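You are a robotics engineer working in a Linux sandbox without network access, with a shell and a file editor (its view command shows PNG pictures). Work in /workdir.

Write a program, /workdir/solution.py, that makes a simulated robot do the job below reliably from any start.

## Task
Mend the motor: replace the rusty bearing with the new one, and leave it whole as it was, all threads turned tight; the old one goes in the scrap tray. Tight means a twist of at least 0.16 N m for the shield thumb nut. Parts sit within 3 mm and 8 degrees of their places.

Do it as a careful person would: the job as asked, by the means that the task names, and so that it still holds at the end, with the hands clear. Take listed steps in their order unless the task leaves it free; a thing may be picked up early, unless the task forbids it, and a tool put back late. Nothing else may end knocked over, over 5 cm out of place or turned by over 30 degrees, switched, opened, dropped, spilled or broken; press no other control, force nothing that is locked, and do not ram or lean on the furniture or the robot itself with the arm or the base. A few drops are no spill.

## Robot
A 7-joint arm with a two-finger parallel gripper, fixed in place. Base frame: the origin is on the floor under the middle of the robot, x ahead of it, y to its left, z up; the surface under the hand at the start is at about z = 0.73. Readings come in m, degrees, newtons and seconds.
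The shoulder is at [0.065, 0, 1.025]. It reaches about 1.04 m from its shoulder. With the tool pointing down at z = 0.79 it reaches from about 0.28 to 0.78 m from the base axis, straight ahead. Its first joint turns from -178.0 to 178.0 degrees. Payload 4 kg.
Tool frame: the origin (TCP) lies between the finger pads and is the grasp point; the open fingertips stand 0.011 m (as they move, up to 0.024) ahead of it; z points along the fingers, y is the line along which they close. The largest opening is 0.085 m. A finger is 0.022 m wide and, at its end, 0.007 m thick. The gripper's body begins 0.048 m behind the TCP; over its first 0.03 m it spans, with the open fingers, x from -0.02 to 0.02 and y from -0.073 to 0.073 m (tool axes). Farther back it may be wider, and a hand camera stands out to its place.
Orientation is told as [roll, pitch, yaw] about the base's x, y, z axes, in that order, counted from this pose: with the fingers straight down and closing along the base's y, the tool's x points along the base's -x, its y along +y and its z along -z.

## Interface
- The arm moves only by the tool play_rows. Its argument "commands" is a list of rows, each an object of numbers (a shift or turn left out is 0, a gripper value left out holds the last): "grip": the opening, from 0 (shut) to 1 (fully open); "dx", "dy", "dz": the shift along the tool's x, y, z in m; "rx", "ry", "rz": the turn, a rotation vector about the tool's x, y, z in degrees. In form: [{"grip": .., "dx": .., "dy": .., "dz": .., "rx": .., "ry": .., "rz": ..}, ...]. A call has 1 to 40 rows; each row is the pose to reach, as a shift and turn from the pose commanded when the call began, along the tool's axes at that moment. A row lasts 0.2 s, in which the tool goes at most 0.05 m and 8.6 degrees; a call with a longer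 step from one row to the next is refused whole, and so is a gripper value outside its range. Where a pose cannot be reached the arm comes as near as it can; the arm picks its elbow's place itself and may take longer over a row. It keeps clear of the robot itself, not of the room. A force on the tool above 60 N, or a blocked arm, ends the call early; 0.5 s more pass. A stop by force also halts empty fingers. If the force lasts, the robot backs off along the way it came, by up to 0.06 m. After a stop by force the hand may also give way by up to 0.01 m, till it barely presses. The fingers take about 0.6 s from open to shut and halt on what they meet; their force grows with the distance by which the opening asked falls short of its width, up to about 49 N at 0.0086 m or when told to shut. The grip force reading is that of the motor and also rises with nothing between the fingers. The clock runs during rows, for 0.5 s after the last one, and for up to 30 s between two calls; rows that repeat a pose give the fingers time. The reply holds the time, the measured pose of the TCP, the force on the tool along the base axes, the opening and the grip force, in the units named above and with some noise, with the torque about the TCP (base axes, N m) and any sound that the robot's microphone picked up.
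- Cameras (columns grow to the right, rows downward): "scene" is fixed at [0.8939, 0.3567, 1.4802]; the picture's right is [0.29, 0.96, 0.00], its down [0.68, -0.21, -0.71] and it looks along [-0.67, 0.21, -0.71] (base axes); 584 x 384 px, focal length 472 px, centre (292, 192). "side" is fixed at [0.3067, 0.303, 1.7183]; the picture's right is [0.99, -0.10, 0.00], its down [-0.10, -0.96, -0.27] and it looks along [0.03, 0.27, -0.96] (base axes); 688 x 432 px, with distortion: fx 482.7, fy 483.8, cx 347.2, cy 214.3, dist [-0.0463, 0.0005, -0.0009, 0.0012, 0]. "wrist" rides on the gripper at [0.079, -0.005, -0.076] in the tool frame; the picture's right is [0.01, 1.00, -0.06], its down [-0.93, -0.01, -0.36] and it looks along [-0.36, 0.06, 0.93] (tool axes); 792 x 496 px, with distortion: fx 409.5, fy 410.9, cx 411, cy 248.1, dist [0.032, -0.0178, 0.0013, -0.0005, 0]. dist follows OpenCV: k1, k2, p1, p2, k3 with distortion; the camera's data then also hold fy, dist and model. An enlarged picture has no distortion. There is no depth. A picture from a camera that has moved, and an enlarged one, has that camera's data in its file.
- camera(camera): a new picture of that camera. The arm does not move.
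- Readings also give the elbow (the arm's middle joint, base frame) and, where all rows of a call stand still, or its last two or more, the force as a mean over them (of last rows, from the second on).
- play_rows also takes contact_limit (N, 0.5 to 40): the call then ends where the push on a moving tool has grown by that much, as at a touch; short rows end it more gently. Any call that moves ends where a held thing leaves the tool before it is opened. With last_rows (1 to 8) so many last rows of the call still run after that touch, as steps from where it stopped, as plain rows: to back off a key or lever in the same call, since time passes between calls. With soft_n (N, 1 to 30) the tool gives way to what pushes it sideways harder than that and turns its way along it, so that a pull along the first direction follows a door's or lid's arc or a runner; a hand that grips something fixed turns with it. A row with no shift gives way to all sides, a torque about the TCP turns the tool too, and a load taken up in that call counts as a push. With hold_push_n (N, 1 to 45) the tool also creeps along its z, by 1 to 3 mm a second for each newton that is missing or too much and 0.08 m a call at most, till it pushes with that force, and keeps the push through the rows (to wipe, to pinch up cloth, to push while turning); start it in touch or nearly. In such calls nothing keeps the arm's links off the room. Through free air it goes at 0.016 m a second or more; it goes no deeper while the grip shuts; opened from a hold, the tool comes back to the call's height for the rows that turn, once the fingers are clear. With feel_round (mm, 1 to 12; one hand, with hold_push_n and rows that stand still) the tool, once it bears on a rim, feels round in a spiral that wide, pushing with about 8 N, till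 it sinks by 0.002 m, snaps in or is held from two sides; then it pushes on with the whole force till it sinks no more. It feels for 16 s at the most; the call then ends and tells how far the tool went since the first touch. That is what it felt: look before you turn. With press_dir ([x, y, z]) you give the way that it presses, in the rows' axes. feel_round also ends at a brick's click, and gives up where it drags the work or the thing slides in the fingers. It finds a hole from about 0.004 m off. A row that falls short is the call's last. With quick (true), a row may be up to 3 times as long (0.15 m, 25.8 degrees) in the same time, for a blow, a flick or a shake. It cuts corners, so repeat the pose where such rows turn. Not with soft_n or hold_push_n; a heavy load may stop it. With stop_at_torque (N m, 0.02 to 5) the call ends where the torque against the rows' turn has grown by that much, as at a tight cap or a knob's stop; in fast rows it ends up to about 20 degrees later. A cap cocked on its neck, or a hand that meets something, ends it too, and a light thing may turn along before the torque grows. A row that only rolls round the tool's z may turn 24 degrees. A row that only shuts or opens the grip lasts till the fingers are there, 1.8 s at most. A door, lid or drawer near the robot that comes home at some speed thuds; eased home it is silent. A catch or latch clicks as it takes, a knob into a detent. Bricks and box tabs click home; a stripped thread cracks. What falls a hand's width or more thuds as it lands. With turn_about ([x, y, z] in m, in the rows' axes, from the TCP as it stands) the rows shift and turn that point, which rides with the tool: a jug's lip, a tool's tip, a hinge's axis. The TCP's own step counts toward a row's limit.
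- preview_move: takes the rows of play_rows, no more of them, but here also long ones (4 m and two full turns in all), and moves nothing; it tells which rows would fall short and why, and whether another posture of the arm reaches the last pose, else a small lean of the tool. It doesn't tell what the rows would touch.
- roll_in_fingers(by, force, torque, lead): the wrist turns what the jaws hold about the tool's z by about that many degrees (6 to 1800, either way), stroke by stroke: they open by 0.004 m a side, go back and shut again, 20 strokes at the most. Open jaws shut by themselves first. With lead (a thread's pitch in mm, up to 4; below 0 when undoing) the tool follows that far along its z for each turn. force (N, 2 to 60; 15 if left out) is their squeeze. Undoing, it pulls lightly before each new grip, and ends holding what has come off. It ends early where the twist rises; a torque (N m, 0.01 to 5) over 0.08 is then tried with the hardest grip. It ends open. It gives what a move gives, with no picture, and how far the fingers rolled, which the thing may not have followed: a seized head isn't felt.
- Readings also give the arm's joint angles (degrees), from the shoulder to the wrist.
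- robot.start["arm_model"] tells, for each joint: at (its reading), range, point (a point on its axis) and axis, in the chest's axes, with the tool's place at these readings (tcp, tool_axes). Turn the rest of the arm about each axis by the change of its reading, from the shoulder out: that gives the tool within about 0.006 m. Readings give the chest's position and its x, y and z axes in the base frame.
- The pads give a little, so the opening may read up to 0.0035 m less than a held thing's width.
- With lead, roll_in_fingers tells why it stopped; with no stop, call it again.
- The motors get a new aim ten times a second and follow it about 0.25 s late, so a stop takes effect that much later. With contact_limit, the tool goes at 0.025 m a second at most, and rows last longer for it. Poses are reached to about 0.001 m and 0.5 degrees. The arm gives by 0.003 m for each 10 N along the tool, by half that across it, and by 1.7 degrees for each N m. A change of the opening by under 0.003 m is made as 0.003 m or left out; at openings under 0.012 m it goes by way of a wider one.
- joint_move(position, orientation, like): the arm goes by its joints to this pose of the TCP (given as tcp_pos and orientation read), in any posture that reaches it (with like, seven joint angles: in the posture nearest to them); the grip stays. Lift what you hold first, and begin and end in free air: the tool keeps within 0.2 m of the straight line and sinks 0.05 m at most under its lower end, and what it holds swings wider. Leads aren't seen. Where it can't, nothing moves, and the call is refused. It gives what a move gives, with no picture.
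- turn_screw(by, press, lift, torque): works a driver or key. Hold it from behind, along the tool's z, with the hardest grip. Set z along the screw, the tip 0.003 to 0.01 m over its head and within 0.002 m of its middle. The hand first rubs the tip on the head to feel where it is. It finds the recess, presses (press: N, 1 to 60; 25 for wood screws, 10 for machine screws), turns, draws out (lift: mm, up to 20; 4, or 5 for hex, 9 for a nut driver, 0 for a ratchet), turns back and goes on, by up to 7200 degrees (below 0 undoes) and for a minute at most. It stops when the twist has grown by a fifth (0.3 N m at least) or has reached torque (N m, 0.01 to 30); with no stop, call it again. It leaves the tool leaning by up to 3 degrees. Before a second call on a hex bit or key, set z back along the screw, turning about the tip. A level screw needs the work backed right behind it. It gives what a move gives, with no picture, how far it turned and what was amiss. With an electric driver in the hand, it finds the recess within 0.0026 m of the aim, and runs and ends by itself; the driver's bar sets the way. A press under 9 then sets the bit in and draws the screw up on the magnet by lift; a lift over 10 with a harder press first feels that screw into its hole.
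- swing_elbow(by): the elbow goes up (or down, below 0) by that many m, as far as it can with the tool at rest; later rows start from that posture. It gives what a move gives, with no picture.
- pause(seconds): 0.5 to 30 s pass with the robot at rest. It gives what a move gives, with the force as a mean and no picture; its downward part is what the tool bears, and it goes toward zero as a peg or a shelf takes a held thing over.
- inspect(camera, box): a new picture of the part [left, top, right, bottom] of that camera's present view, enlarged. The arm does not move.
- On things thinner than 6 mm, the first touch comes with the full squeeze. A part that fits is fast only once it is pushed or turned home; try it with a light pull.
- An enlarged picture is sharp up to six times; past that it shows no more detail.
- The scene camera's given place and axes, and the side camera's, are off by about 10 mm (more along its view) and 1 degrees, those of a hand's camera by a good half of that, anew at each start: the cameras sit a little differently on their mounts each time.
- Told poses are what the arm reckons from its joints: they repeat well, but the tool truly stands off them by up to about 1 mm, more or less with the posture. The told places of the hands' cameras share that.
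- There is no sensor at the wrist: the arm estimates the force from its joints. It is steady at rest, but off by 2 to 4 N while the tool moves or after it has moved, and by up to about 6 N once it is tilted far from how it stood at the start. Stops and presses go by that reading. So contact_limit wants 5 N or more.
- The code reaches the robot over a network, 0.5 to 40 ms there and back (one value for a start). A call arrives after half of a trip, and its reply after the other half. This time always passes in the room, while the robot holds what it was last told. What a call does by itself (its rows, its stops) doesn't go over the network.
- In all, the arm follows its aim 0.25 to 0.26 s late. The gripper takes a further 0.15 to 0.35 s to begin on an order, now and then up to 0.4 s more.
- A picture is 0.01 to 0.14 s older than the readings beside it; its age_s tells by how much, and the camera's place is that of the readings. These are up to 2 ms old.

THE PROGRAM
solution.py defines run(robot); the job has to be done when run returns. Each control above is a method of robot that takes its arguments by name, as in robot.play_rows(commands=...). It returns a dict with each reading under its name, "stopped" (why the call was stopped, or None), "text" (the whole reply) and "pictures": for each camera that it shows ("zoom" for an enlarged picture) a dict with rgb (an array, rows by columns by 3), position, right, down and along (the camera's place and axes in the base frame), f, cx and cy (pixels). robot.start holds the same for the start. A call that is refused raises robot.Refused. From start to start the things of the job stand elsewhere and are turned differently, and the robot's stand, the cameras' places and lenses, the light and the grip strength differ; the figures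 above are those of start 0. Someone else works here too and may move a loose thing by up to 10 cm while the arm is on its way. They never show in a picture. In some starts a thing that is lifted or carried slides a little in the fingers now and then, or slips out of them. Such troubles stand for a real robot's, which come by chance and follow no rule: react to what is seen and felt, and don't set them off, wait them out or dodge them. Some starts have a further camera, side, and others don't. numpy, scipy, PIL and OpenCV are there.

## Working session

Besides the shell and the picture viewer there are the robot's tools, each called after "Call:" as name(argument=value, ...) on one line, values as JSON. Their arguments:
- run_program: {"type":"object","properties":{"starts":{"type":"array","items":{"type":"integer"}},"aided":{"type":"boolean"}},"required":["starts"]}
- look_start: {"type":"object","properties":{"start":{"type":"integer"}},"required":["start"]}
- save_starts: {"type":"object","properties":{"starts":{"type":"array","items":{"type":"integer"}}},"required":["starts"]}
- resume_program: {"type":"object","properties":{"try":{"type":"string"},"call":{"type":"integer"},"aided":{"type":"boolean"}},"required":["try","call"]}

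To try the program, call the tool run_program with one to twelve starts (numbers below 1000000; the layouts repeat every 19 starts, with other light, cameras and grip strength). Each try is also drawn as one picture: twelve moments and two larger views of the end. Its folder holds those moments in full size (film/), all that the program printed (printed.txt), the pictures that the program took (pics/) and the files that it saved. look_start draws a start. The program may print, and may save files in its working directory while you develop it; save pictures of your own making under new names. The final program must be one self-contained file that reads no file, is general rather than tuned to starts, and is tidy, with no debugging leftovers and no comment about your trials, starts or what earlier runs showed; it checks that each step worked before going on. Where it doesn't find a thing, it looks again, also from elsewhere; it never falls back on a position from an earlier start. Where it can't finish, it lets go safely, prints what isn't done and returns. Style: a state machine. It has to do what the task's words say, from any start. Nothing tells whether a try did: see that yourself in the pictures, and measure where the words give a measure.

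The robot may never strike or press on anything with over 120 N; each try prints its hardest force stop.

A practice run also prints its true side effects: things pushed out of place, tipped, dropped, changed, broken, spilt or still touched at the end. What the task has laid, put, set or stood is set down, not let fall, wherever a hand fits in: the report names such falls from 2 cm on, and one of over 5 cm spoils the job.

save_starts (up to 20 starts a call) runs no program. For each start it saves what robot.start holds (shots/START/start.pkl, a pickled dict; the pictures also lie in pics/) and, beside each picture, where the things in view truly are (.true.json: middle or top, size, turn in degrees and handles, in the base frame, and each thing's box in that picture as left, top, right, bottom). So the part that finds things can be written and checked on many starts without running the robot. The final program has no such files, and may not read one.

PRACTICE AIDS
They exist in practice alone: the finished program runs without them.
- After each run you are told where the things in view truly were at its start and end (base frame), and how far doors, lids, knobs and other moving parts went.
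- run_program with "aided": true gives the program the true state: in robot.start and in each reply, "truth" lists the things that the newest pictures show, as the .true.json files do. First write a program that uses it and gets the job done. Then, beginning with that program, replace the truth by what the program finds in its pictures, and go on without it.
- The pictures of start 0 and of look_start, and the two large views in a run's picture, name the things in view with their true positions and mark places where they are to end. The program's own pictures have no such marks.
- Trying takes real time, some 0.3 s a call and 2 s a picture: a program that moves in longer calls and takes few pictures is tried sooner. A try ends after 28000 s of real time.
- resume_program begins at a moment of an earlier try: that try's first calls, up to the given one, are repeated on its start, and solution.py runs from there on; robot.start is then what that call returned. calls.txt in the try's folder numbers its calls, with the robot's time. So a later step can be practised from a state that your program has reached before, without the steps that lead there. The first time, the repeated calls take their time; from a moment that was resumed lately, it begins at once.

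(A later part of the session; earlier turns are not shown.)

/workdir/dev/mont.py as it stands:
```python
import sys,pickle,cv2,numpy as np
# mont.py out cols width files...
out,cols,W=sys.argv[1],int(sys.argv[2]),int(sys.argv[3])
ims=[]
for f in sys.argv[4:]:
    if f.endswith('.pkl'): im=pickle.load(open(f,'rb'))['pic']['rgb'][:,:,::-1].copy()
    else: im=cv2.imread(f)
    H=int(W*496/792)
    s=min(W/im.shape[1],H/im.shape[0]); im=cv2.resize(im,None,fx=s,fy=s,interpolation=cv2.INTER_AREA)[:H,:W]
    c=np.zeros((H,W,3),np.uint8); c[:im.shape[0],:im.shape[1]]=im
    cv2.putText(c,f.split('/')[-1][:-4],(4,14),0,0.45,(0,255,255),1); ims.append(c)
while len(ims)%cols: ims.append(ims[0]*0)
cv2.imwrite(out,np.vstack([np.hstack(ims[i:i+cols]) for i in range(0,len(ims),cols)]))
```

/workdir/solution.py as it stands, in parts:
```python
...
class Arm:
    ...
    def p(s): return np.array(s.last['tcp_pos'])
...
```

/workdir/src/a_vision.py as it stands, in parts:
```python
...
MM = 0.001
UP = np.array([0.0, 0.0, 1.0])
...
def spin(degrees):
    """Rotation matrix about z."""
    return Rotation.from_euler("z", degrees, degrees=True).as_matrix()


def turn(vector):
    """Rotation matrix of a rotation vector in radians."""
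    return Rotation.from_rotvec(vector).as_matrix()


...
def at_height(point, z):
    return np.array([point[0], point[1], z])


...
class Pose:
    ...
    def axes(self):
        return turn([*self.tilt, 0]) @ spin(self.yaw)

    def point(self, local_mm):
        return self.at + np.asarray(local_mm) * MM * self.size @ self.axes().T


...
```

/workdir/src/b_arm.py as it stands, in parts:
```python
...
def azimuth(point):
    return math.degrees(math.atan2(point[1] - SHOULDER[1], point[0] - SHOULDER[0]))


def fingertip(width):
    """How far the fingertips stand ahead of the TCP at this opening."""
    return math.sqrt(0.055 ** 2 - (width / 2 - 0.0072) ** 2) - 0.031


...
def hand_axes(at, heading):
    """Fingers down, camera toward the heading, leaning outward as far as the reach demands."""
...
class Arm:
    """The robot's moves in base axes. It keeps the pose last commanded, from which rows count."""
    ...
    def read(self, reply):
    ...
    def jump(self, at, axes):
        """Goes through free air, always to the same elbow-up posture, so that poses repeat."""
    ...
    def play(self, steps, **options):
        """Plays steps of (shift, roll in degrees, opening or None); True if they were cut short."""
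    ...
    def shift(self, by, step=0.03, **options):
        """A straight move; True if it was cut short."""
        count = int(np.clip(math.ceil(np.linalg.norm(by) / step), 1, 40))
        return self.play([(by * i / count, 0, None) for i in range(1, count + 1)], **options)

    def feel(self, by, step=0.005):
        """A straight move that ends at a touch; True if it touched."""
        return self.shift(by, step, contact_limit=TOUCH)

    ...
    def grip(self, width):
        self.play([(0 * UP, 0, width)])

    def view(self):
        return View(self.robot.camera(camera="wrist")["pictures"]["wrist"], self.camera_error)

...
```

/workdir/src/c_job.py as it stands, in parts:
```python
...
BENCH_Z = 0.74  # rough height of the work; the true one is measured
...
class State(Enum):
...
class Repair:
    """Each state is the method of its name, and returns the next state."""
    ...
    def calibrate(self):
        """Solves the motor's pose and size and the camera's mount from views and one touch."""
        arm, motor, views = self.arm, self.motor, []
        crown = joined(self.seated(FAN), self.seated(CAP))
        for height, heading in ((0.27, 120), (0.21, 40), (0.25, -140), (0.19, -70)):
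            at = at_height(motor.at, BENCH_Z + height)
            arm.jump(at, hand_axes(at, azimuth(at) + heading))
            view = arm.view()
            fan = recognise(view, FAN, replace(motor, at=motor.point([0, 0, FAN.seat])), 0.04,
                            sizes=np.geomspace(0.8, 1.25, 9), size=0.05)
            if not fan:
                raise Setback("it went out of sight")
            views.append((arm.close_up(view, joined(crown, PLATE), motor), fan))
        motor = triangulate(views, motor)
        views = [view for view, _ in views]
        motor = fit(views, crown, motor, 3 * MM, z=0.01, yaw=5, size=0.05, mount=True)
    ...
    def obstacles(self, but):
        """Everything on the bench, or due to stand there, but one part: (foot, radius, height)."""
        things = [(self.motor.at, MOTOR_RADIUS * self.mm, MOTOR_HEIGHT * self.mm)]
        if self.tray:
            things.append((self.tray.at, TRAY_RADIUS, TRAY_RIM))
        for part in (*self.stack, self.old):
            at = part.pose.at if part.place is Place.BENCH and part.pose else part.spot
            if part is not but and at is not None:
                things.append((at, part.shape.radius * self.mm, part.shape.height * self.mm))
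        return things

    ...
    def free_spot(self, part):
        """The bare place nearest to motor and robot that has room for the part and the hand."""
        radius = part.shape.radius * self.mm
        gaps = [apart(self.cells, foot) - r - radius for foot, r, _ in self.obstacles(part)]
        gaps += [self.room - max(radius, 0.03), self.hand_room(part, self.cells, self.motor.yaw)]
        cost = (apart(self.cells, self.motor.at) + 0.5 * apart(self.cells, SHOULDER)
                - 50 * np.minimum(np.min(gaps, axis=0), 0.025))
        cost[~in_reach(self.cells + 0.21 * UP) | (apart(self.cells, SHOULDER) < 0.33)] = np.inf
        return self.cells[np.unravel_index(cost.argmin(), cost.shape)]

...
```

```bash
cd /workdir && ls runs/003_start0/pics | head -8; du -sh runs; df -h . | tail -1; cat > src/z_debug.py <<'EOF'


# ======== development hooks (not part of the final file)
import pickle, time, traceback
_L = open("log.txt", "w"); _REC = []; _T0 = time.time(); _S = {"n": 0, "t": 0, "truth": None, "pics": 0}
def log(*a):
    print(f"{_S['n']:4d} {_S['t']:6.1f} p{_S['pics']:<3d}", *a, file=_L, flush=True)
def f1(v, k=1000): return ",".join(f"{x*k:.1f}" for x in np.ravel(v))
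def fp(p): return None if p is None else f"({f1(p.at)}|{p.yaw:.1f}|{p.size:.4f}|{f1(p.tilt,57.3)})"
class _Rob:
    def __init__(s, r): s.r = r; s.start = r.start; s.Refused = r.Refused; _S["truth"] = r.start.get("truth"); _REC.append(("start", {}, _strip(r.start)))
    def __getattr__(s, name):
        def call(**k):
            try: rep = getattr(s.r, name)(**k)
            except s.Refused as e: _REC.append((name, k, str(e))); log("REFUSED", name, e); raise
            _S["n"] += 1; _S["t"] = rep.get("t", _S["t"]); _S["truth"] = rep.get("truth") or _S["truth"]
            _S["pics"] += len(rep.get("pictures") or ())
            _REC.append((name, k, _strip(rep)))
            if name not in ("camera", "inspect"):
                log("    .", name[:5], len(k.get("commands", ())), f1(rep["tcp_pos"]), "o", f1(rep["orientation"], 1), "F", f1(rep["contact_force"], 1), "w", f1(rep["gripper_width"]), rep["grip_force"], "j3 %.0f" % rep["joint angles"][2], (rep["stopped"] or "")[:45], rep.get("heard", ""), rep.get("fingers rolled", ""))
            return rep
        return call
def _strip(rep):
    return {**rep, "pictures": {n: {k: v for k, v in p.items() if k != "rgb"} for n, p in (rep.get("pictures") or {}).items()}}
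_NAMES = {"cap": "shaft cap", "fan": "motor fan", "shield": "motor end shield", "first nut": "shield thumb nut", "second nut": "shield thumb nut"}
def _tr(name): return [(f1(t.get("centre", t.get("top"))), t["yaw"], t.get("tilt")) for t in _S["truth"] or () if t["name"] == _NAMES.get(name, name)]
def _hook(name, after):
    plain = getattr(Repair, name)
    def f(self, *a, **k):
        if name.upper() in State.__members__: log("STATE", name, self.part.name if self.part else "", int(time.time() - _T0))
        try: out = plain(self, *a, **k)
        except Setback as e: log("SETBACK", name, e); raise
        text = after(self, out, *a)
        if text is not None: log(" ", name, text)
        if STOP(self, name): raise KeyboardInterrupt
        return out
    setattr(Repair, name, f)
def _tl(ax): return f1(Rotation.from_matrix(ax @ np.diag([1., -1, -1])).as_rotvec(degrees=True), 1)
_AFTER = dict(
    find_motor=lambda s, o: fp(s.motor),
    calibrate=lambda s, o: f"{fp(s.motor)} err {f1(s.arm.camera_error)} twist {s.fan.twist:.1f} true {[(t['centre'], t['yaw'], t['size'][0] / .16, t['foot_top_z']) for t in _S['truth'] or () if t['name'] == 'fan motor']}",
    survey=lambda s, o: f"tray {fp(s.tray)} new {fp(s.new.pose)} spots {[f1(((p.spot - s.motor.at) @ s.motor.axes())[:2]) for p in s.stack[1:]]}",
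    locate_motor=lambda s, o, *a: f"{fp(s.motor)} {_tr('fan motor')}",
    locate_tray=lambda s, o: f"{fp(s.tray)} {_tr('motor scrap')}",
    locate=lambda s, o, p, *a: f"{fp(p.pose)} heading {o} {_tr(p.name)}",
    measure_hold=lambda s, o: f"foot {f1(s.hold.foot)} seen {f1(s.hold.seen[0])} axis {f1(s.hold.seen[1][:2, 2], 57.3)} {_tr(s.part.name)}",
    touch_top=lambda s, o, p: f"{o * 1000:.2f}")
for _n in {*_AFTER, *(n.lower() for n in State.__members__ if n != "END")}: _hook(_n, _AFTER.get(_n, lambda *a: None))
def run(robot):
    global JOB
    try:
        JOB = Repair(_Rob(robot)); JOB.run()
    except KeyboardInterrupt: print("stopped by hook")
    except Exception: print(traceback.format_exc()[-900:])
    finally:
        pickle.dump(_REC, open("rec.pkl", "wb")); print("sim", _S["t"], "real", int(time.time() - _T0), "calls", _S["n"], "pics", _S["pics"])
EOF
cat > build.sh <<'EOF'
#!/bin/bash
# build.sh [final | "<stop expression>"]
cd /workdir
cat src/a_vision.py src/b_arm.py src/c_job.py > solution.py
if [ "$1" != final ]; then cat src/z_debug.py >> solution.py; echo "STOP = lambda s, name: ${1:-False}" >> solution.py; fi
python3 -m py_compile solution.py && wc -l solution.py
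EOF
chmod +x build.sh; ./build.sh "name=='survey'"
```

```text
000_scene.json
000_scene.png
000_side.json
000_side.png
000_wrist.json
000_wrist.png
006_wrist.json
006_wrist.png
264M	runs
/dev/vda        252G  1.8G   80G   3% /
1174 solution.py
```

Call:
run_program(starts=[1,6,29], aided=true)

```text
start 1: the program ran to its end; ended at 44 s after 27 calls; force stops 0; side effects: none; picture: runs/013_start1/film.png
truly, at the start (base frame, m): new bearing middle [0.235, 0.486, 0.745], turned 57.0 degrees; motor end shield middle [0.083, 0.636, 0.819], turned 15.0 degrees; motor fan middle [0.082, 0.643, 0.846], turned 15.0 degrees; shield thumb nut middle [0.024, 0.621, 0.824], turned -38.0 degrees; shield thumb nut middle [0.143, 0.652, 0.822], turned 15.0 degrees; shaft cap middle [0.083, 0.636, 0.876], turned 15.0 degrees; motor scrap top [0.368, 0.616, 0.755], turned 15.0 degrees
truly, at the end (base frame, m): new bearing middle [0.235, 0.486, 0.745], turned 57.0 degrees; motor end shield middle [0.083, 0.636, 0.819], turned 15.0 degrees; motor fan middle [0.082, 0.643, 0.846], turned 15.0 degrees; shield thumb nut middle [0.024, 0.621, 0.824], turned -38.0 degrees; shield thumb nut middle [0.143, 0.652, 0.822], turned 15.0 degrees; shaft cap middle [0.083, 0.636, 0.876], turned 15.0 degrees; motor scrap top [0.368, 0.616, 0.755], turned 15.0 degrees; scrap tray middle [0.368, 0.616, 0.762], turned 15.0 degrees; fan motor middle [0.083, 0.636, 0.815], turned 15.0 degrees; motor job board middle [0.086, 0.627, 0.746], turned 15.0 degrees; motor leaflet middle [0.111, 0.932, 0.873], turned 21.0 degrees
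stopped by hook
sim 44.5 real 41 calls 27 pics 13

start 6: the program ran to its end; ended at 44 s after 25 calls; force stops 0; side effects: none; picture: runs/013_start6/film.png
truly, at the start (base frame, m): new bearing middle [0.525, 0.51, 0.748], turned 4.0 degrees; motor end shield middle [0.361, 0.596, 0.81], turned 4.0 degrees; motor fan middle [0.36, 0.603, 0.837], turned 4.0 degrees; shield thumb nut middle [0.422, 0.601, 0.814], turned -16.0 degrees; shaft cap middle [0.361, 0.596, 0.867], turned 4.0 degrees; motor scrap top [0.657, 0.526, 0.748], turned -69.0 degrees
truly, at the end (base frame, m): new bearing middle [0.525, 0.51, 0.748], turned 4.0 degrees; motor end shield middle [0.361, 0.596, 0.81], turned 4.0 degrees; motor fan middle [0.36, 0.603, 0.837], turned 4.0 degrees; shield thumb nut middle [0.422, 0.601, 0.814], turned -16.0 degrees; shaft cap middle [0.361, 0.596, 0.867], turned 4.0 degrees; motor scrap top [0.657, 0.526, 0.748], turned -69.0 degrees; scrap tray middle [0.657, 0.526, 0.755], turned -69.0 degrees; fan motor middle [0.361, 0.596, 0.806], turned 4.0 degrees; motor job board middle [0.362, 0.586, 0.737], turned 4.0 degrees; motor leaflet middle [0.268, 0.883, 0.864], turned 12.0 degrees
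stopped by hook
sim 43.8 real 39 calls 25 pics 12

start 29: the program ran to its end; ended at 54 s after 27 calls; force stops 0; side effects: none; picture: runs/013_start29/film.png
truly, at the start (base frame, m): new bearing middle [0.191, -0.61, 0.753], turned -105.0 degrees; motor end shield middle [0.321, -0.492, 0.812], turned -105.0 degrees; motor fan middle [0.327, -0.493, 0.837], turned -105.0 degrees; shield thumb nut middle [0.336, -0.436, 0.815], turned -105.0 degrees; shield thumb nut middle [0.307, -0.547, 0.816], turned -153.0 degrees; shaft cap middle [0.321, -0.492, 0.866], turned -105.0 degrees; motor scrap top [0.162, -0.722, 0.752], turned -105.0 degrees; scrap tray middle [0.162, -0.722, 0.759], turned -105.0 degrees
truly, at the end (base frame, m): new bearing middle [0.191, -0.61, 0.753], turned -105.0 degrees; motor end shield middle [0.321, -0.492, 0.812], turned -105.0 degrees; motor fan middle [0.327, -0.493, 0.837], turned -105.0 degrees; shield thumb nut middle [0.336, -0.436, 0.815], turned -105.0 degrees; shield thumb nut middle [0.307, -0.547, 0.816], turned -153.0 degrees; shaft cap middle [0.321, -0.492, 0.866], turned -105.0 degrees; motor scrap top [0.162, -0.722, 0.752], turned -105.0 degrees; scrap tray middle [0.162, -0.722, 0.759], turned -105.0 degrees; fan motor middle [0.321, -0.492, 0.808], turned -105.0 degrees; motor job board middle [0.312, -0.489, 0.743], turned -105.0 degrees; motor leaflet middle [0.62, -0.541, 0.87], turned -113.0 degrees
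stopped by hook
sim 53.5 real 46 calls 27 pics 13
```

```bash
cd /workdir; wc -l src/*; for s in 1 6 29; do grep -v ' \. ' runs/013_start$s/log.txt | grep -v STATE; done; grep ' \. ' runs/013_start6/log.txt; ls runs/013_start6/pics | grep png | tr '\n' ' '; ls -l --time-style=full-iso runs/013*/log.txt
```

```text
  357 src/a_vision.py
  135 src/b_arm.py
  625 src/c_job.py
   56 src/z_debug.py
 1173 total
   5    8.1 p3     find_motor (90.7,640.7,740.0|15.2|1.0433|0.0,0.0)
  21   37.1 p11    calibrate (83.0,636.7,750.9|15.5|1.0264|0.0,0.0) err -0.1,1.0,-11.2,13.9,3.4,-2.2 twist -0.3 true [([0.083, 0.636, 0.815], 15.0, 1.025, [0.751, 0.878])]
  27   44.5 p13    survey tray (368.6,618.2,771.9|15.3|1.0000|0.0,0.0) new (237.7,488.0,742.2|0.0|1.0264|0.0,0.0) spots ['141.3,-89.0', '106.0,7.9', '-135.3,-128.5', '-221.6,-50.6', '-288.4,67.6']
   5    7.2 p3     find_motor (363.2,601.6,740.0|4.8|1.0209|0.0,0.0)
  20   37.4 p10    calibrate (361.1,596.5,744.0|5.3|1.0097|0.0,0.0) err -7.5,-1.6,-2.7,-3.5,9.9,-4.8 twist -0.1 true [([0.361, 0.596, 0.806], 4.0, 1.0125, [0.743, 0.869])]
  25   43.8 p12    survey tray (659.5,527.2,765.0|111.0|1.0000|0.0,0.0) new (527.7,509.9,742.9|0.0|1.0097|0.0,0.0) spots ['-177.0,84.6', '-304.9,48.2', '-132.7,-132.4', '-222.1,-55.9', '-284.5,94.5']
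   6   13.8 p3     find_motor (321.1,-494.8,740.0|14.9|0.9503|0.0,0.0)
  22   45.8 p11    calibrate (320.6,-491.7,747.9|-104.9|0.9630|0.0,0.0) err -0.8,-0.9,-8.8,-2.9,-4.5,-3.9 twist 0.0 true [([0.321, -0.492, 0.808], -105.0, 0.9625, [0.749, 0.868])]
  27   53.5 p13    survey tray (161.9,-723.8,768.9|74.9|1.0000|0.0,0.0) new (191.6,-611.8,752.1|0.0|0.9630|0.0,0.0) spots ['161.0,1.5', '-206.1,90.0', '-176.2,102.1', '-215.4,-61.5', '-263.3,87.2']
   1    1.2 p0       . play_ 1 468.9,79.5,1097.3 o 0.0,-0.1,0.0 F 0.0,0.0,0.0 w 85.1 0.0 j3 -80   
   4    7.2 p2       . joint 0 351.0,587.1,1029.6 o -0.1,0.3,3.6 F 0.7,0.8,0.2 w 85.1 0.0 j3 10   
   6    9.1 p3       . joint 0 363.7,601.4,1010.1 o 1.5,-0.8,3.2 F -0.2,-0.3,0.6 w 85.1 0.0 j3 0   
   9   14.2 p5       . joint 0 362.6,601.6,950.1 o 0.2,-0.1,-76.6 F 0.1,3.1,1.1 w 85.1 0.0 j3 -8   
  12   24.0 p7       . joint 0 363.7,601.7,989.6 o -0.1,0.0,103.4 F 0.7,1.0,-0.2 w 85.1 0.1 j3 9   
  15   28.3 p9       . joint 0 362.8,601.7,930.1 o 0.2,0.0,173.3 F -0.9,2.3,1.5 w 85.1 0.0 j3 -6   
  17   30.7 p10      . play_ 1 362.8,601.7,930.1 o 0.2,0.0,173.3 F -0.9,2.4,1.5 w 5.9 0.0 j3 -6   
  18   32.1 p10      . joint 0 360.4,596.4,930.0 o 0.1,0.0,-174.9 F 0.8,1.5,0.3 w 5.9 0.1 j3 -0   
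  19   36.5 p10      . play_ 38 360.5,596.3,899.1 o 0.1,0.0,-175.0 F -0.2,1.7,2.1 w 5.9 0.1 j3 -0 stopped in row 19: the force on the tool chan  
  20   37.4 p10      . play_ 2 360.9,596.8,930.1 o 0.1,0.0,-174.9 F 0.0,2.2,-0.8 w 5.9 0.1 j3 -0   
  21   39.0 p10      . play_ 1 360.9,596.7,929.7 o 0.1,0.0,-175.0 F -0.1,2.0,-0.5 w 85.1 0.0 j3 -0   
  22   40.8 p10      . joint 0 159.6,577.7,1004.5 o -0.2,-0.1,-174.7 F -0.4,2.0,0.6 w 85.1 0.1 j3 -12   
  24   43.8 p11      . joint 0 562.3,614.3,1004.0 o -17.0,15.9,-177.3 F 0.5,0.7,0.7 w 85.1 0.0 j3 17   
000_scene.png 000_side.png 000_wrist.png 002_side.png 003_scene.png 006_wrist.png 008_wrist.png 009_zoom.png 012_wrist.png 013_zoom.png 016_wrist.png 017_zoom.png 019_wrist.png 028_wrist.png 031_wrist.png -rw-r--r-- 1 agent agent 1995 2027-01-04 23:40:55.329507903 +0000 runs/013_start1/log.txt
-rw-r--r-- 1 agent agent 2035 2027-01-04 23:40:52.177507752 +0000 runs/013_start29/log.txt
-rw-r--r-- 1 agent agent 1901 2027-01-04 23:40:54.577507867 +0000 runs/013_start6/log.txt
```

```bash
cd /workdir && cat > dev/ed.py <<'EOF'
def edit(f,*pairs):
    f='/workdir/src/'+f; s=open(f).read()
    for p in pairs:
        if len(p)==2:
            assert s.count(p[0])==1,(s.count(p[0]),p[0]); s=s.replace(*p)
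        else:
            assert s.count(p[0])==1,(s.count(p[0]),p[0]); i=s.index(p[0]); j=s.index(p[1],i+1); s=s[:i]+p[2]+s[j:]
    open(f,'w').write(s)
EOF
python3 - <<'EOF'
import sys; sys.path.insert(0,'dev')
from ed import edit
edit('c_job.py',
("""        for height, heading in ((0.27, 120), (0.21, 40), (0.25, -140), (0.19, -70)):
            at = at_height(motor.at, BENCH_Z + height)
            arm.jump(at, hand_axes(at, azimuth(at) + heading))
""","""        for height, roll, aside in ((0.26, 120, 0.08), (0.21, 120, -0.06), (0.21, 25, 0),
                                    (0.26, -70, 0.08), (0.22, -70, -0.07), (0.19, -70, 0)):
            heading = azimuth(motor.at) + roll
            at = at_height(motor.at, BENCH_Z + height) + spin(heading) @ [0, aside, 0]
            arm.jump(at, hand_axes(at, heading))
"""),
("        things = [(self.motor.at, MOTOR_RADIUS * self.mm, MOTOR_HEIGHT * self.mm)]\n",
"""        things = [(self.motor.at, FAN.radius * self.mm, MOTOR_HEIGHT * self.mm)]
        things += [(self.motor.point([x, y, 0]), 40 * self.mm, 5 * self.mm)
                   for x in (-52, 52) for y in (-34, 34)]
"""),
("self.room - max(radius, 0.03)","self.room - max(radius / 2, 0.02)"),
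("np.min(gaps, axis=0), 0.025))","np.min(gaps, axis=0), 0.018))"),
("self.cells + 0.21 * UP","self.cells + 0.14 * UP"))
EOF
./build.sh
```

```text
1178 solution.py
```

Call:
run_program(starts=[1,2,3,4,6,29], aided=true)

```text
start 1: the program ran to its end; ended at 359 s after 150 calls; force stops 0; side effects: motor shield is still touched; picture: runs/014_start1/film.png
truly, at the start (base frame, m): new bearing middle [0.235, 0.486, 0.745], turned 57.0 degrees; motor end shield middle [0.083, 0.636, 0.819], turned 15.0 degrees; motor fan middle [0.082, 0.643, 0.846], turned 15.0 degrees; shield thumb nut middle [0.024, 0.621, 0.824], turned -38.0 degrees; shield thumb nut middle [0.143, 0.652, 0.822], turned 15.0 degrees; shaft cap middle [0.083, 0.636, 0.876], turned 15.0 degrees; motor scrap top [0.368, 0.616, 0.755], turned 15.0 degrees
truly, at the end (base frame, m): new bearing middle [0.235, 0.486, 0.745], turned 57.0 degrees; motor end shield middle [-0.125, 0.665, 0.92], turned 15.0 degrees; motor fan middle [-0.07, 0.503, 0.774], turned 15.0 degrees; shield thumb nut middle [0.215, 0.625, 0.76], turned -100.0 degrees; shield thumb nut middle [0.2, 0.689, 0.76], turned -31.0 degrees; shaft cap middle [0.219, 0.561, 0.759], turned 15.0 degrees; rusty bearing middle [0.083, 0.635, 0.818], turned 15.0 degrees; motor scrap top [0.368, 0.617, 0.755], turned 15.0 degrees; fan motor middle [0.083, 0.635, 0.815], turned 15.0 degrees; motor job board middle [0.086, 0.628, 0.746], turned 15.0 degrees; blue shirt middle [-0.429, 0.689, 0.787], its own corners (two of the hem, then the upper outer ends) [[-0.341, 0.721, 0.747], [-0.435, 0.668, 0.745], [-0.385, 0.834, 0.755], [-0.347, 0.649, 0.745]], the middle of its top edge [-0.545, 0.692, 0.748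], 12% lying open; washing basket middle [-0.443, 0.709, 0.779], turned 105.0 degrees; motor leaflet middle [0.111, 0.932, 0.873], turned 21.0 degrees
PARK, shield: it found no way there; nothing moved
Not done: the new bearing is not in place; the shield is not in place; the first nut is not in place; the second nut is not in place; the fan is not in place; the cap is not in place; the rusty bearing is not in the tray
sim 359.4 real 479 calls 149 pics 47

start 2: the program ran to its end; ended at 368 s after 140 calls; force stops 0; side effects: motor body was pushed out of place; motor shield is still touched; motor nut0 is still touched; picture: runs/014_start2/film.png
truly, at the start (base frame, m): new bearing middle [0.584, 0.349, 0.745], turned -8.0 degrees; motor end shield middle [0.451, 0.468, 0.807], turned -8.0 degrees; motor fan middle [0.452, 0.475, 0.833], turned -8.0 degrees; shield thumb nut middle [0.391, 0.477, 0.811], turned -35.0 degrees; shield thumb nut middle [0.511, 0.46, 0.81], turned -8.0 degrees; shaft cap middle [0.451, 0.468, 0.863], turned -8.0 degrees; motor scrap top [0.699, 0.332, 0.744], turned -8.0 degrees; fan motor middle [0.451, 0.468, 0.803], turned -8.0 degrees; blue shirt middle [0.0, 0.718, 0.776], its own corners (two of the hem, then the upper outer ends) [[0.095, 0.713, 0.736], [-0.013, 0.701, 0.734], [0.098, 0.834, 0.744], [0.06, 0.649, 0.733]], the middle of its top edge [-0.104, 0.766, 0.737], 12% lying open; motor job board middle [0.45, 0.459, 0.734], turned -8.0 degrees
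truly, at the end (base frame, m): new bearing middle [0.585, 0.349, 0.745], turned -8.0 degrees; motor end shield middle [0.524, 0.472, 0.806], turned 4.0 degrees; motor fan middle [0.264, 0.391, 0.762], turned -8.0 degrees; shield thumb nut middle [0.58, 0.481, 0.823], turned -84.0 degrees; shield thumb nut middle [0.631, 0.419, 0.748], turned -168.0 degrees; shaft cap middle [0.614, 0.405, 0.747], turned -35.0 degrees; rusty bearing middle [0.524, 0.472, 0.805], turned 3.0 degrees; motor scrap top [0.7, 0.332, 0.744], turned -8.0 degrees; fan motor middle [0.524, 0.472, 0.802], turned 3.0 degrees; motor job board middle [0.45, 0.459, 0.734], turned -8.0 degrees; scrap tray middle [0.7, 0.332, 0.75], turned -8.0 degrees; motor leaflet middle [0.425, 0.763, 0.861], turned -13.0 degrees
PARK, first nut: it does not come to stand
Not done: the new bearing is not in place; the first nut is not in place; the second nut is not in place; the fan is not in place; the cap is not in place; the rusty bearing is not in the tray
sim 368.3 real 568 calls 140 pics 42

start 3: the program ran to its end; ended at 200 s after 92 calls; force stops 0; side effects: motor nut1 is still touched; picture: runs/014_start3/film.png
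truly, at the start (base frame, m): new bearing middle [0.532, 0.345, 0.755], turned -3.0 degrees; motor end shield middle [0.378, 0.449, 0.818], turned -3.0 degrees; motor fan middle [0.378, 0.456, 0.845], turned -3.0 degrees; shield thumb nut middle [0.439, 0.446, 0.821], turned -3.0 degrees; shaft cap middle [0.378, 0.449, 0.876], turned -3.0 degrees; motor scrap top [0.657, 0.346, 0.754], turned -177.0 degrees; fan motor middle [0.378, 0.449, 0.814], turned -3.0 degrees; motor job board middle [0.377, 0.439, 0.744], turned -3.0 degrees
truly, at the end (base frame, m): new bearing middle [0.532, 0.345, 0.755], turned -3.0 degrees; motor end shield middle [0.378, 0.449, 0.818], turned -3.0 degrees; motor fan middle [0.195, 0.36, 0.773], turned -3.0 degrees; shield thumb nut middle [0.316, 0.452, 0.822], turned 143.0 degrees; shield thumb nut middle [0.44, 0.446, 0.917], turned -2.0 degrees; shaft cap middle [0.474, 0.321, 0.758], turned -3.0 degrees; rusty bearing middle [0.378, 0.449, 0.817], turned -3.0 degrees; motor scrap top [0.657, 0.346, 0.754], turned -177.0 degrees; fan motor middle [0.378, 0.449, 0.814], turned -3.0 degrees; motor job board middle [0.377, 0.439, 0.744], turned -3.0 degrees; motor leaflet middle [0.364, 0.716, 0.871], turned -1.0 degrees; scrap tray middle [0.657, 0.346, 0.761], turned -177.0 degrees
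PARK, second nut: it found no way there; nothing moved
Not done: the new bearing is not in place; the second nut is not in place; the fan is not in place; the cap is not in place; the rusty bearing is not in the tray
sim 200.4 real 272 calls 91 pics 29

start 4: the program ran to its end; ended at 873 s after 426 calls; force stops 0; side effects: none; picture: runs/014_start4/film.png
truly, at the start (base frame, m): new bearing middle [0.455, 0.327, 0.751], turned -3.0 degrees; motor end shield middle [0.303, 0.433, 0.814], turned -3.0 degrees; motor fan middle [0.303, 0.44, 0.841], turned -3.0 degrees; shield thumb nut middle [0.364, 0.43, 0.818], turned 11.0 degrees; shaft cap middle [0.303, 0.433, 0.871], turned -3.0 degrees; motor scrap top [0.585, 0.326, 0.75], turned -167.0 degrees; fan motor middle [0.303, 0.433, 0.81], turned -3.0 degrees; motor job board middle [0.302, 0.423, 0.741], turned -3.0 degrees; scrap tray middle [0.585, 0.326, 0.758], turned -167.0 degrees
truly, at the end (base frame, m): new bearing middle [0.303, 0.432, 0.813], turned -2.0 degrees; motor end shield middle [0.304, 0.432, 0.814], turned -2.0 degrees; motor fan middle [0.304, 0.439, 0.841], turned -2.0 degrees; shield thumb nut middle [0.242, 0.434, 0.817], turned -124.0 degrees; shield thumb nut middle [0.365, 0.43, 0.817], turned -94.0 degrees; shaft cap middle [0.303, 0.432, 0.872], turned -3.0 degrees; rusty bearing middle [0.589, 0.325, 0.756], turned 103.0 degrees; motor scrap top [0.586, 0.326, 0.75], turned -167.0 degrees; fan motor middle [0.303, 0.432, 0.81], turned -2.0 degrees; motor job board middle [0.303, 0.423, 0.741], turned -3.0 degrees; motor leaflet middle [0.32, 0.752, 0.868], turned -3.0 degrees; scrap tray middle [0.586, 0.326, 0.758], turned -167.0 degrees
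The motor is mended.
sim 873.2 real 1305 calls 426 pics 117

start 6: the program ran to its end; ended at 440 s after 174 calls; force stops 0; side effects: motor body was pushed out of place; motor body is still touched; picture: runs/014_start6/film.png
truly, at the start (base frame, m): new bearing middle [0.525, 0.51, 0.748], turned 4.0 degrees; motor end shield middle [0.361, 0.596, 0.81], turned 4.0 degrees; motor fan middle [0.36, 0.603, 0.837], turned 4.0 degrees; shield thumb nut middle [0.422, 0.601, 0.814], turned -16.0 degrees; shaft cap middle [0.361, 0.596, 0.867], turned 4.0 degrees; motor scrap top [0.657, 0.526, 0.748], turned -69.0 degrees
truly, at the end (base frame, m): new bearing middle [0.628, 0.45, 0.748], turned -48.0 degrees; motor end shield middle [0.156, 0.649, 0.753], turned 5.0 degrees; motor fan middle [0.192, 0.483, 0.766], turned 4.0 degrees; shaft cap middle [0.081, 0.461, 0.751], turned 5.0 degrees; rusty bearing middle [0.65, 0.53, 0.829], turned 0.0 degrees; motor scrap top [0.768, 0.517, 0.736], turned -96.0 degrees; fan motor middle [0.65, 0.53, 0.807], turned -6.0 degrees; scrap tray middle [0.768, 0.517, 0.743], turned -96.0 degrees; motor job board middle [0.362, 0.586, 0.737], turned 4.0 degrees
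DISCARD, rusty bearing: the arm met something on its way
Not done: the new bearing is not in place; the shield is not in place; the first nut is not in place; the second nut is not in place; the fan is not in place; the cap is not in place; the rusty bearing is not in the tray
sim 439.9 real 627 calls 174 pics 50

start 29: the program ran to its end; ended at 399 s after 172 calls; force stops 0; side effects: motor worn is still touched; picture: runs/014_start29/film.png
truly, at the start (base frame, m): new bearing middle [0.191, -0.61, 0.753], turned -105.0 degrees; motor end shield middle [0.321, -0.492, 0.812], turned -105.0 degrees; motor fan middle [0.327, -0.493, 0.837], turned -105.0 degrees; shield thumb nut middle [0.336, -0.436, 0.815], turned -105.0 degrees; shield thumb nut middle [0.307, -0.547, 0.816], turned -153.0 degrees; shaft cap middle [0.321, -0.492, 0.866], turned -105.0 degrees; motor scrap top [0.162, -0.722, 0.752], turned -105.0 degrees; scrap tray middle [0.162, -0.722, 0.759], turned -105.0 degrees
truly, at the end (base frame, m): new bearing middle [0.191, -0.61, 0.753], turned -105.0 degrees; motor end shield middle [0.429, -0.316, 0.758], turned -105.0 degrees; motor fan middle [0.271, -0.301, 0.77], turned -105.0 degrees; shield thumb nut middle [0.317, -0.612, 0.756], turned -167.0 degrees; shield thumb nut middle [0.369, -0.22, 0.756], turned 153.0 degrees; shaft cap middle [0.253, -0.596, 0.756], turned -105.0 degrees; rusty bearing middle [0.255, -0.73, 1.019], turned -106.0 degrees; motor scrap top [0.162, -0.722, 0.752], turned -105.0 degrees; scrap tray middle [0.162, -0.722, 0.759], turned -105.0 degrees; fan motor middle [0.32, -0.491, 0.808], turned -104.0 degrees; motor job board middle [0.312, -0.489, 0.743], turned -105.0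 degrees
DISCARD, rusty bearing: it found no way there; nothing moved
Not done: the new bearing is not in place; the shield is not in place; the first nut is not in place; the second nut is not in place; the fan is not in place; the cap is not in place; the rusty bearing is not in the tray
sim 398.9 real 544 calls 171 pics 54
```

```bash
cd /workdir; for s in 1 3 29; do echo == $s; tail -7 runs/014_start$s/log.txt | cut -c1-170; python3 -c "
import pickle,numpy as np
R=pickle.load(open('runs/014_start$s/rec.pkl','rb')); print({k:np.round(v,3).tolist() for k,v in R[-1][1].items()}, [r[2]['joint angles'] for r in R[:-1] if 'joint angles' in r[2]][-1])"; done; echo == 2; tail -28 runs/014_start2/log.txt | cut -c1-190; echo == 6; tail -16 runs/014_start6/log.txt | cut -c1-190
```

```text
== 1
 147  356.7 p46      . play_ 1 83.2,635.4,938.1 o 0.2,0.0,-165.0 F 0.5,1.7,-2.3 w 44.1 38.6 j3 3   
 147  356.7 p46  STATE park shield 475
 148  359.4 p46      . joint 0 -125.0,665.2,940.0 o 0.1,0.0,-165.2 F 1.2,1.9,-2.9 w 44.1 38.7 j3 13   
 149  359.4 p47    measure_hold foot -0.2,-0.0,30.3 seen -0.0,0.1,30.8 axis -0.0,0.2 [('-125.0,665.0,920.0', 15.0, 0)]
 149  359.4 p47  REFUSED joint_move it found no way there; nothing moved
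 149  359.4 p47  STATE recover shield 479
 149  359.4 p47  STATE give_up shield 479
{'position': [-0.125, 0.665, 0.822], 'orientation': [0.0, 0.0, -165.037], 'like': [105.533, 64.2, 0.0, 18.1, 0.0, 98.2, -90.57]} [107.2, 64.2, 12.6, 18.1, -11.5, 98.2, -88.4]
== 3
  89  198.0 p29    measure_hold foot 0.0,0.0,27.1 seen 0.9,-0.0,27.1 axis 0.2,-0.1 [('316.0,452.0,822.0', 143.0, 0), ('440.0,446.0,832.0', -2.0, 0)]
  90  199.2 p29      . play_ 3 440.0,446.8,862.5 o 0.0,0.0,-122.6 F 0.6,-0.4,-1.2 w 22.5 72.6 j3 -70   
  91  200.4 p29      . play_ 3 439.5,445.9,936.1 o 0.0,0.0,-122.6 F -0.5,0.3,-0.4 w 22.5 73.1 j3 -73   
  91  200.4 p29  STATE park second nut 272
  91  200.4 p29  REFUSED joint_move it found no way there; nothing moved
  91  200.4 p29  STATE recover second nut 272
  91  200.4 p29  STATE give_up second nut 272
{'position': [0.506, 0.469, 0.936], 'orientation': [0.0, 0.0, 177.447], 'like': [46.444, 60.2, 0.0, 62.5, 0.0, 90.2, -48.998]} [23.4, 60.2, -72.8, 62.5, 56.0, 90.2, -23.9]
== 29
 167  394.0 p52  STATE discard rusty bearing 538
 168  397.0 p52      . joint 0 162.1,-724.1,923.2 o -2.5,6.4,75.2 F -1.8,0.5,1.7 w 30.8 93.1 j3 18   
 170  398.9 p53      . joint 0 253.3,-724.1,1037.7 o -8.4,14.7,74.6 F -1.2,-1.2,2.0 w 30.8 92.1 j3 -3   
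 171  398.9 p54    locate_tray (161.0,-725.3,769.1|75.1|1.0000|0.0,0.0) [('162.0,-722.0,752.0', -105.0, None)]
 171  398.9 p54  REFUSED joint_move it found no way there; nothing moved
 171  398.9 p54  STATE recover rusty bearing 544
 171  398.9 p54  STATE give_up rusty bearing 544
{'position': [0.16, -0.724, 0.923], 'orientation': [6.457, 2.71, 165.222], 'like': [-82.105, 58.2, 0.0, 15.7, 0.0, 89.1, 67.326]} [-75.5, 58.2, -2.6, 15.7, 2.4, 89.1, -29.5]
== 2
 114  250.8 p36      . joint 0 451.1,469.4,920.3 o 0.1,0.2,172.2 F -0.4,-1.2,-0.7 w 34.7 0.0 j3 -13   
 116  250.8 p38    locate_motor (451.7,468.6,739.5|-8.1|1.0136|0.0,0.0) [('451.0,468.0,803.0', -8.0, 0)]
 117  251.7 p38      . play_ 1 451.4,469.2,920.2 o 0.1,0.1,172.1 F -0.3,-1.3,-0.8 w 34.7 0.0 j3 -13   
 118  255.4 p38      . joint 0 391.1,477.8,920.7 o 0.0,0.2,111.8 F -0.5,-0.2,-1.0 w 34.7 0.0 j3 1   
 119  256.5 p38      . joint 0 391.3,477.6,860.2 o 0.0,0.2,111.8 F -1.4,-0.5,1.2 w 34.7 0.1 j3 6   
 120  258.3 p38      . play_ 6 391.1,477.4,834.9 o 0.1,0.3,111.8 F -0.6,-0.6,0.7 w 34.7 0.2 j3 6   
 121  267.8 p38      . play_ 24 391.9,477.8,835.7 o -0.2,0.0,111.5 F -0.5,-1.2,0.7 w 30.1 0.0 j3 7   
 122  281.7 p38      . play_ 36 391.3,477.4,836.2 o -0.1,-0.2,111.9 F -0.1,-0.9,0.4 w 30.4 0.1 j3 7   
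 123  295.8 p38      . play_ 36 391.3,477.7,835.8 o -0.1,-0.3,111.8 F -0.5,-0.6,-0.1 w 30.4 0.0 j3 8   
 124  309.4 p38      . play_ 36 391.6,477.5,835.8 o 0.0,-0.3,111.5 F -0.4,-0.9,-1.0 w 30.4 0.0 j3 9   
 125  323.6 p38      . play_ 36 391.5,477.6,835.9 o -0.1,-0.2,111.9 F -0.6,-1.4,-0.5 w 30.4 0.0 j3 9   
 126  337.4 p38      . play_ 36 391.8,477.5,835.1 o -0.2,0.0,111.7 F 0.1,-0.4,-1.0 w 30.7 0.0 j3 10   
 127  351.7 p38      . play_ 36 391.4,477.1,835.6 o 0.0,-0.3,112.1 F -0.9,-0.2,-0.8 w 30.7 0.0 j3 10   
 128  353.6 p38      . play_ 1 391.3,476.7,836.1 o 0.0,-0.3,112.1 F -0.8,-1.2,2.1 w 22.1 41.0 j3 10   
 129  355.6 p38      . play_ 5 391.3,477.0,836.0 o 0.0,0.0,-127.9 F -0.3,-0.9,1.8 w 22.1 40.8 j3 -71   
 130  356.7 p38      . play_ 3 391.1,477.1,837.8 o 0.0,-0.1,-128.0 F -0.2,-1.0,-1.3 w 22.1 40.7 j3 -71   
 132  356.7 p40    measure_hold foot 0.0,0.0,27.1 seen -0.2,-0.1,27.6 axis -0.4,-0.2 [('391.0,477.0,819.0', -29.0, 0), ('612.0,417.0,748.0', 176.0, 0)]
 133  358.0 p40      . play_ 3 390.9,476.9,849.9 o 0.0,0.0,-128.0 F -0.8,-0.6,-1.9 w 22.1 41.0 j3 -71   
 134  359.1 p40      . play_ 3 390.7,476.7,923.2 o 0.0,-0.1,-128.0 F -0.5,-0.6,-2.0 w 22.1 40.9 j3 -74   
 134  359.1 p40  STATE park first nut 543
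 135  364.1 p40      . joint 0 580.0,476.8,922.4 o -1.6,1.2,172.1 F -0.5,0.3,-1.0 w 22.1 41.4 j3 16   
 137  364.1 p42    measure_hold foot 0.0,0.0,27.1 seen -0.5,-0.1,27.6 axis 1.1,-0.1 [('580.0,477.0,903.0', -89.0, 2), ('631.0,419.0,748.0', -168.0, 0)]
 138  365.6 p42      . joint 0 582.9,480.6,831.7 o -1.1,1.2,171.8 F -1.3,-2.3,30.7 w 21.1 40.5 j3 12   
 139  366.8 p42      . play_ 7 581.9,481.3,826.0 o -0.8,1.0,171.8 F -1.7,-2.5,4.9 w 21.1 40.8 j3 12 stopped in row 3: the force on the tool chang  
 140  368.3 p42      . play_ 37 581.7,481.0,825.9 o -0.9,1.1,171.8 F -0.3,-1.2,2.8 w 21.1 40.8 j3 12 stopped in row 5: the force on the tool chang  
 140  368.3 p42  SETBACK park it does not come to stand
 140  368.3 p42  STATE recover first nut 568
 140  368.3 p42  STATE give_up first nut 568
== 6
 162  420.7 p46      . play_ 3 156.8,648.7,924.8 o -0.1,0.1,-175.2 F 0.7,2.9,-1.4 w 45.2 0.0 j3 14   
 163  422.6 p46      . joint 0 361.3,596.3,924.3 o 0.2,0.0,-175.2 F 0.1,0.7,1.7 w 45.2 0.0 j3 0   
 165  422.6 p48    locate_motor (361.3,596.5,743.0|4.6|1.0164|0.0,0.0) [('361.0,596.0,806.0', 5.0, 0)]
 166  423.6 p48      . joint 0 360.8,596.0,902.5 o 0.3,0.0,-175.2 F 0.2,0.6,0.3 w 45.2 0.1 j3 0   
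 167  427.1 p48      . play_ 15 360.7,596.9,828.2 o 0.3,0.1,-175.2 F 0.1,2.2,1.0 w 45.2 0.1 j3 0   
 168  428.7 p48      . play_ 1 360.6,596.5,828.7 o 0.0,0.2,-175.2 F -0.3,2.0,1.3 w 32.4 42.6 j3 0   
 170  428.7 p50    measure_hold foot 0.6,0.0,24.7 seen -0.9,-0.2,26.1 axis 0.2,0.4 [('361.0,597.0,809.0', 5.0, 0)]
 171  434.1 p50      . play_ 21 356.1,586.3,846.8 o 3.7,-2.0,-175.2 F 0.5,-0.8,-3.4 w 32.4 42.0 j3 0 stopped in row 21: the arm was blocked; the c  
 172  435.7 p50      . play_ 3 352.7,580.7,848.2 o 7.8,-5.1,-175.6 F 0.4,-0.6,-3.2 w 32.8 42.8 j3 0 stopped in row 3: the arm was blocked; the co  
 172  435.7 p50  STATE discard rusty bearing 618
 173  437.3 p50      . play_ 3 347.6,570.1,848.9 o 12.1,-8.4,-176.3 F 0.4,0.4,-5.2 w 33.1 42.3 j3 1 stopped in row 3: the arm was blocked; the co  
 174  439.9 p50      . joint 0 647.0,526.7,871.1 o -10.3,11.5,-175.4 F -0.3,3.1,2.2 w 14.4 42.4 j3 25 the held thing left the tool; the commanded p  
 174  439.9 p50  SETBACK locate_tray the arm met something on its way
 174  439.9 p50  SETBACK discard the arm met something on its way
 174  439.9 p50  STATE recover rusty bearing 627
 174  439.9 p50  STATE give_up rusty bearing 627
```

```bash
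cd /workdir && python3 -c "
import pickle,numpy as np
R=pickle.load(open('runs/014_start6/rec.pkl','rb'))
for i in (163,166,168,171,172,173,174): r=R[i][2]; print(i,r['joint angles'],r['contact_force'],r['wrist_torque'],r['stopped'],r.get('heard'))
print(R[171][2]['text'][-400:])
"; ls runs/014_start6/film; python3 dev/mont.py /tmp/m.png 3 560 $(ls runs/014_start6/film/* | tail -4) $(ls runs/014_start6/pics/*.png | tail -2)
```

```text
163 [63.2, 57.6, 0.2, 35.4, 0.0, 87.2, -58.3] [0.1, 0.7, 1.7] [-0.36, 0.08, 0.08] None None
166 [63.3, 58.0, 0.2, 38.6, 0.0, 83.7, -58.3] [0.2, 0.6, 0.3] [-0.1, -0.1, 0.02] None None
168 [63.3, 60.7, 0.2, 46.3, 0.0, 72.8, -58.4] [-0.3, 2.0, 1.3] [-0.35, -0.04, -0.11] None None
171 [63.3, 62.2, 0.4, 39.9, -0.1, 82.2, -58.2] [0.5, -0.8, -3.4] [-0.15, 0.14, -0.1] stopped in row 21: the arm was blocked; the commanded pose is now the measured one None
172 [63.1, 67.2, 0.5, 29.1, -0.7, 93.0, -58.1] [0.4, -0.6, -3.2] [-0.25, 0.17, -0.17] stopped in row 3: the arm was blocked; the commanded pose is now the measured one None
173 [62.8, 73.0, 0.6, 16.8, -1.4, 104.9, -58.2] [0.4, 0.4, -5.2] [-0.14, 0.2, 0.01] stopped in row 3: the arm was blocked; the commanded pose is now the measured one None
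174 [45.5, 69.2, 24.7, 22.8, -25.9, 74.9, -30.1] [-0.3, 3.1, 2.2] [-1.12, 0.57, 0.03] the held thing left the tool; the commanded pose is now the measured one None
14, -0.1]
gripper_width: 0.0324
grip_force: 42.0
joint angles: [63.3, 62.2, 0.4, 39.9, -0.1, 82.2, -58.2]
elbow: [0.2319, 0.3299, 1.2209]
joints allow a turn about the tool's z of: [130.0, -250.0]
chest position: [0.0001, 0.0001, 1.0246]
chest axes: [[1.0, 0.0, 0.0], [0.0, 1.0, 0.0], [0.0, 0.0, 1.0]]
stops so far: 1
stopped in row 21: the arm was blocked; the commanded pose is now the measured one
00_0s.png
01_13s.png
02_38s.png
03_58s.png
04_76s.png
05_103s.png
06_138s.png
07_201s.png
08_242s.png
09_302s.png
10_391s.png
11_440s.png
```

View /tmp/m.png

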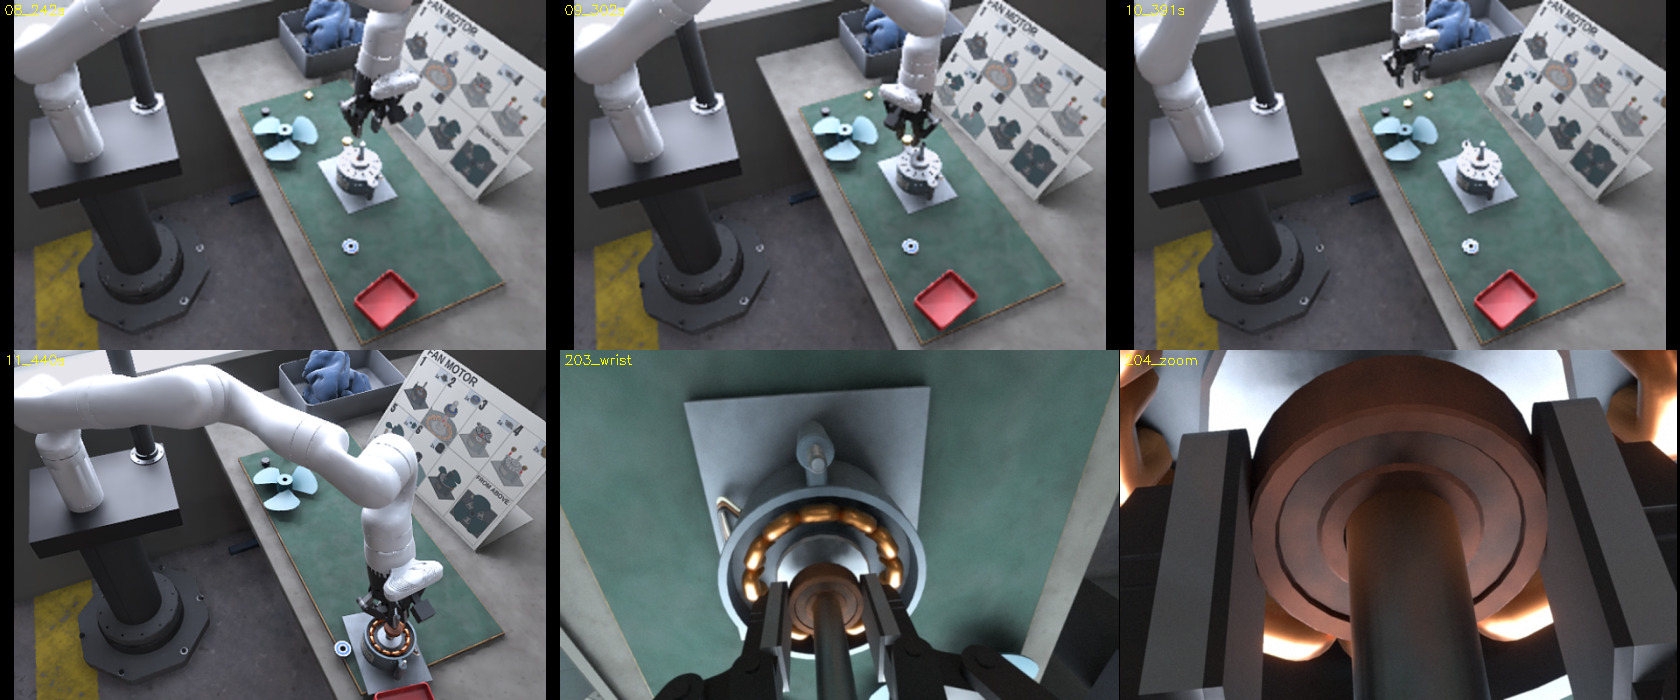

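```bash
cd /workdir && sed -n '168,172p' runs/014_start6/calls.txt; cat src/a_vision.py src/b_arm.py > solution.py; cat >> solution.py <<'EOF'
def run(robot):
    class R:
        Refused=robot.Refused
        start=robot.play_rows(commands=[{}])
        def __getattr__(s,n):
            def f(**k):
                s.last=getattr(robot,n)(**k); return s.last
            return f
    r=R(); a=Arm(r)
    f=lambda v,k=1:",".join(f"{x*k:.1f}" for x in v)
    def show(t): l=r.last; print(t,l['t'],f(a.at,1000),'lag %.1f'%((a.aim-a.at)[2]*1000),'o',f(l['orientation']),'F',f(a.force),'Tz',l['wrist_torque'][2],a.width,'j3',a.joints[2],(l['stopped'] or '')[18:40])
    def pull(n,gain):
        z0=a.at[2]
        for i in range(n):
            s=a.shift(2*MM*UP,MM); show('pull')
            if s or a.at[2]-z0>gain or a.aim[2]-a.at[2]>0.014: break
        a.shift(a.at-a.aim,0.01)
    pull(12,0.008)
    for pre in (3,2):
        a.shift(pre*MM*UP,MM); show('pre')
        a.play([(0*UP,x,None) for x in (10,20,10,0,-10,-20,-10,0)]); show('twist')
    a.shift(a.at-a.aim,0.01)
    tips=a.at-fingertip(a.width)*UP
    a.grip(0.045); a.shift(0.075*UP)
    az=azimuth(tips)
    axes=turn(spin(az)@[0,-1,0]*np.radians(30))@spin(az)@np.diag([1.,-1,-1])
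    at=tips+0.003*UP-axes[:,2]*(fingertip(0.032)-0.001)
    a.jump(at+0.09*UP,axes); show('lean')
    a.feel(at-a.aim); show('down'); a.grip(0); a.view(); robot.camera(camera='scene')
    pull(12,0.012)
    a.grip(0.045); a.shift(0.08*UP)
    a.play([(0*UP,24*i,None) for i in range(1,5)]); show('roll')
    a.read(r.swing_elbow(by=0.3)); show('swing'); print(r.last['text'][-200:])
    a.shift(0*UP); show('still')
EOF
```

```text
168 428.7 s play_rows
169 428.8 s camera
170 428.8 s inspect
171 434.1 s play_rows
172 435.7 s play_rows
```

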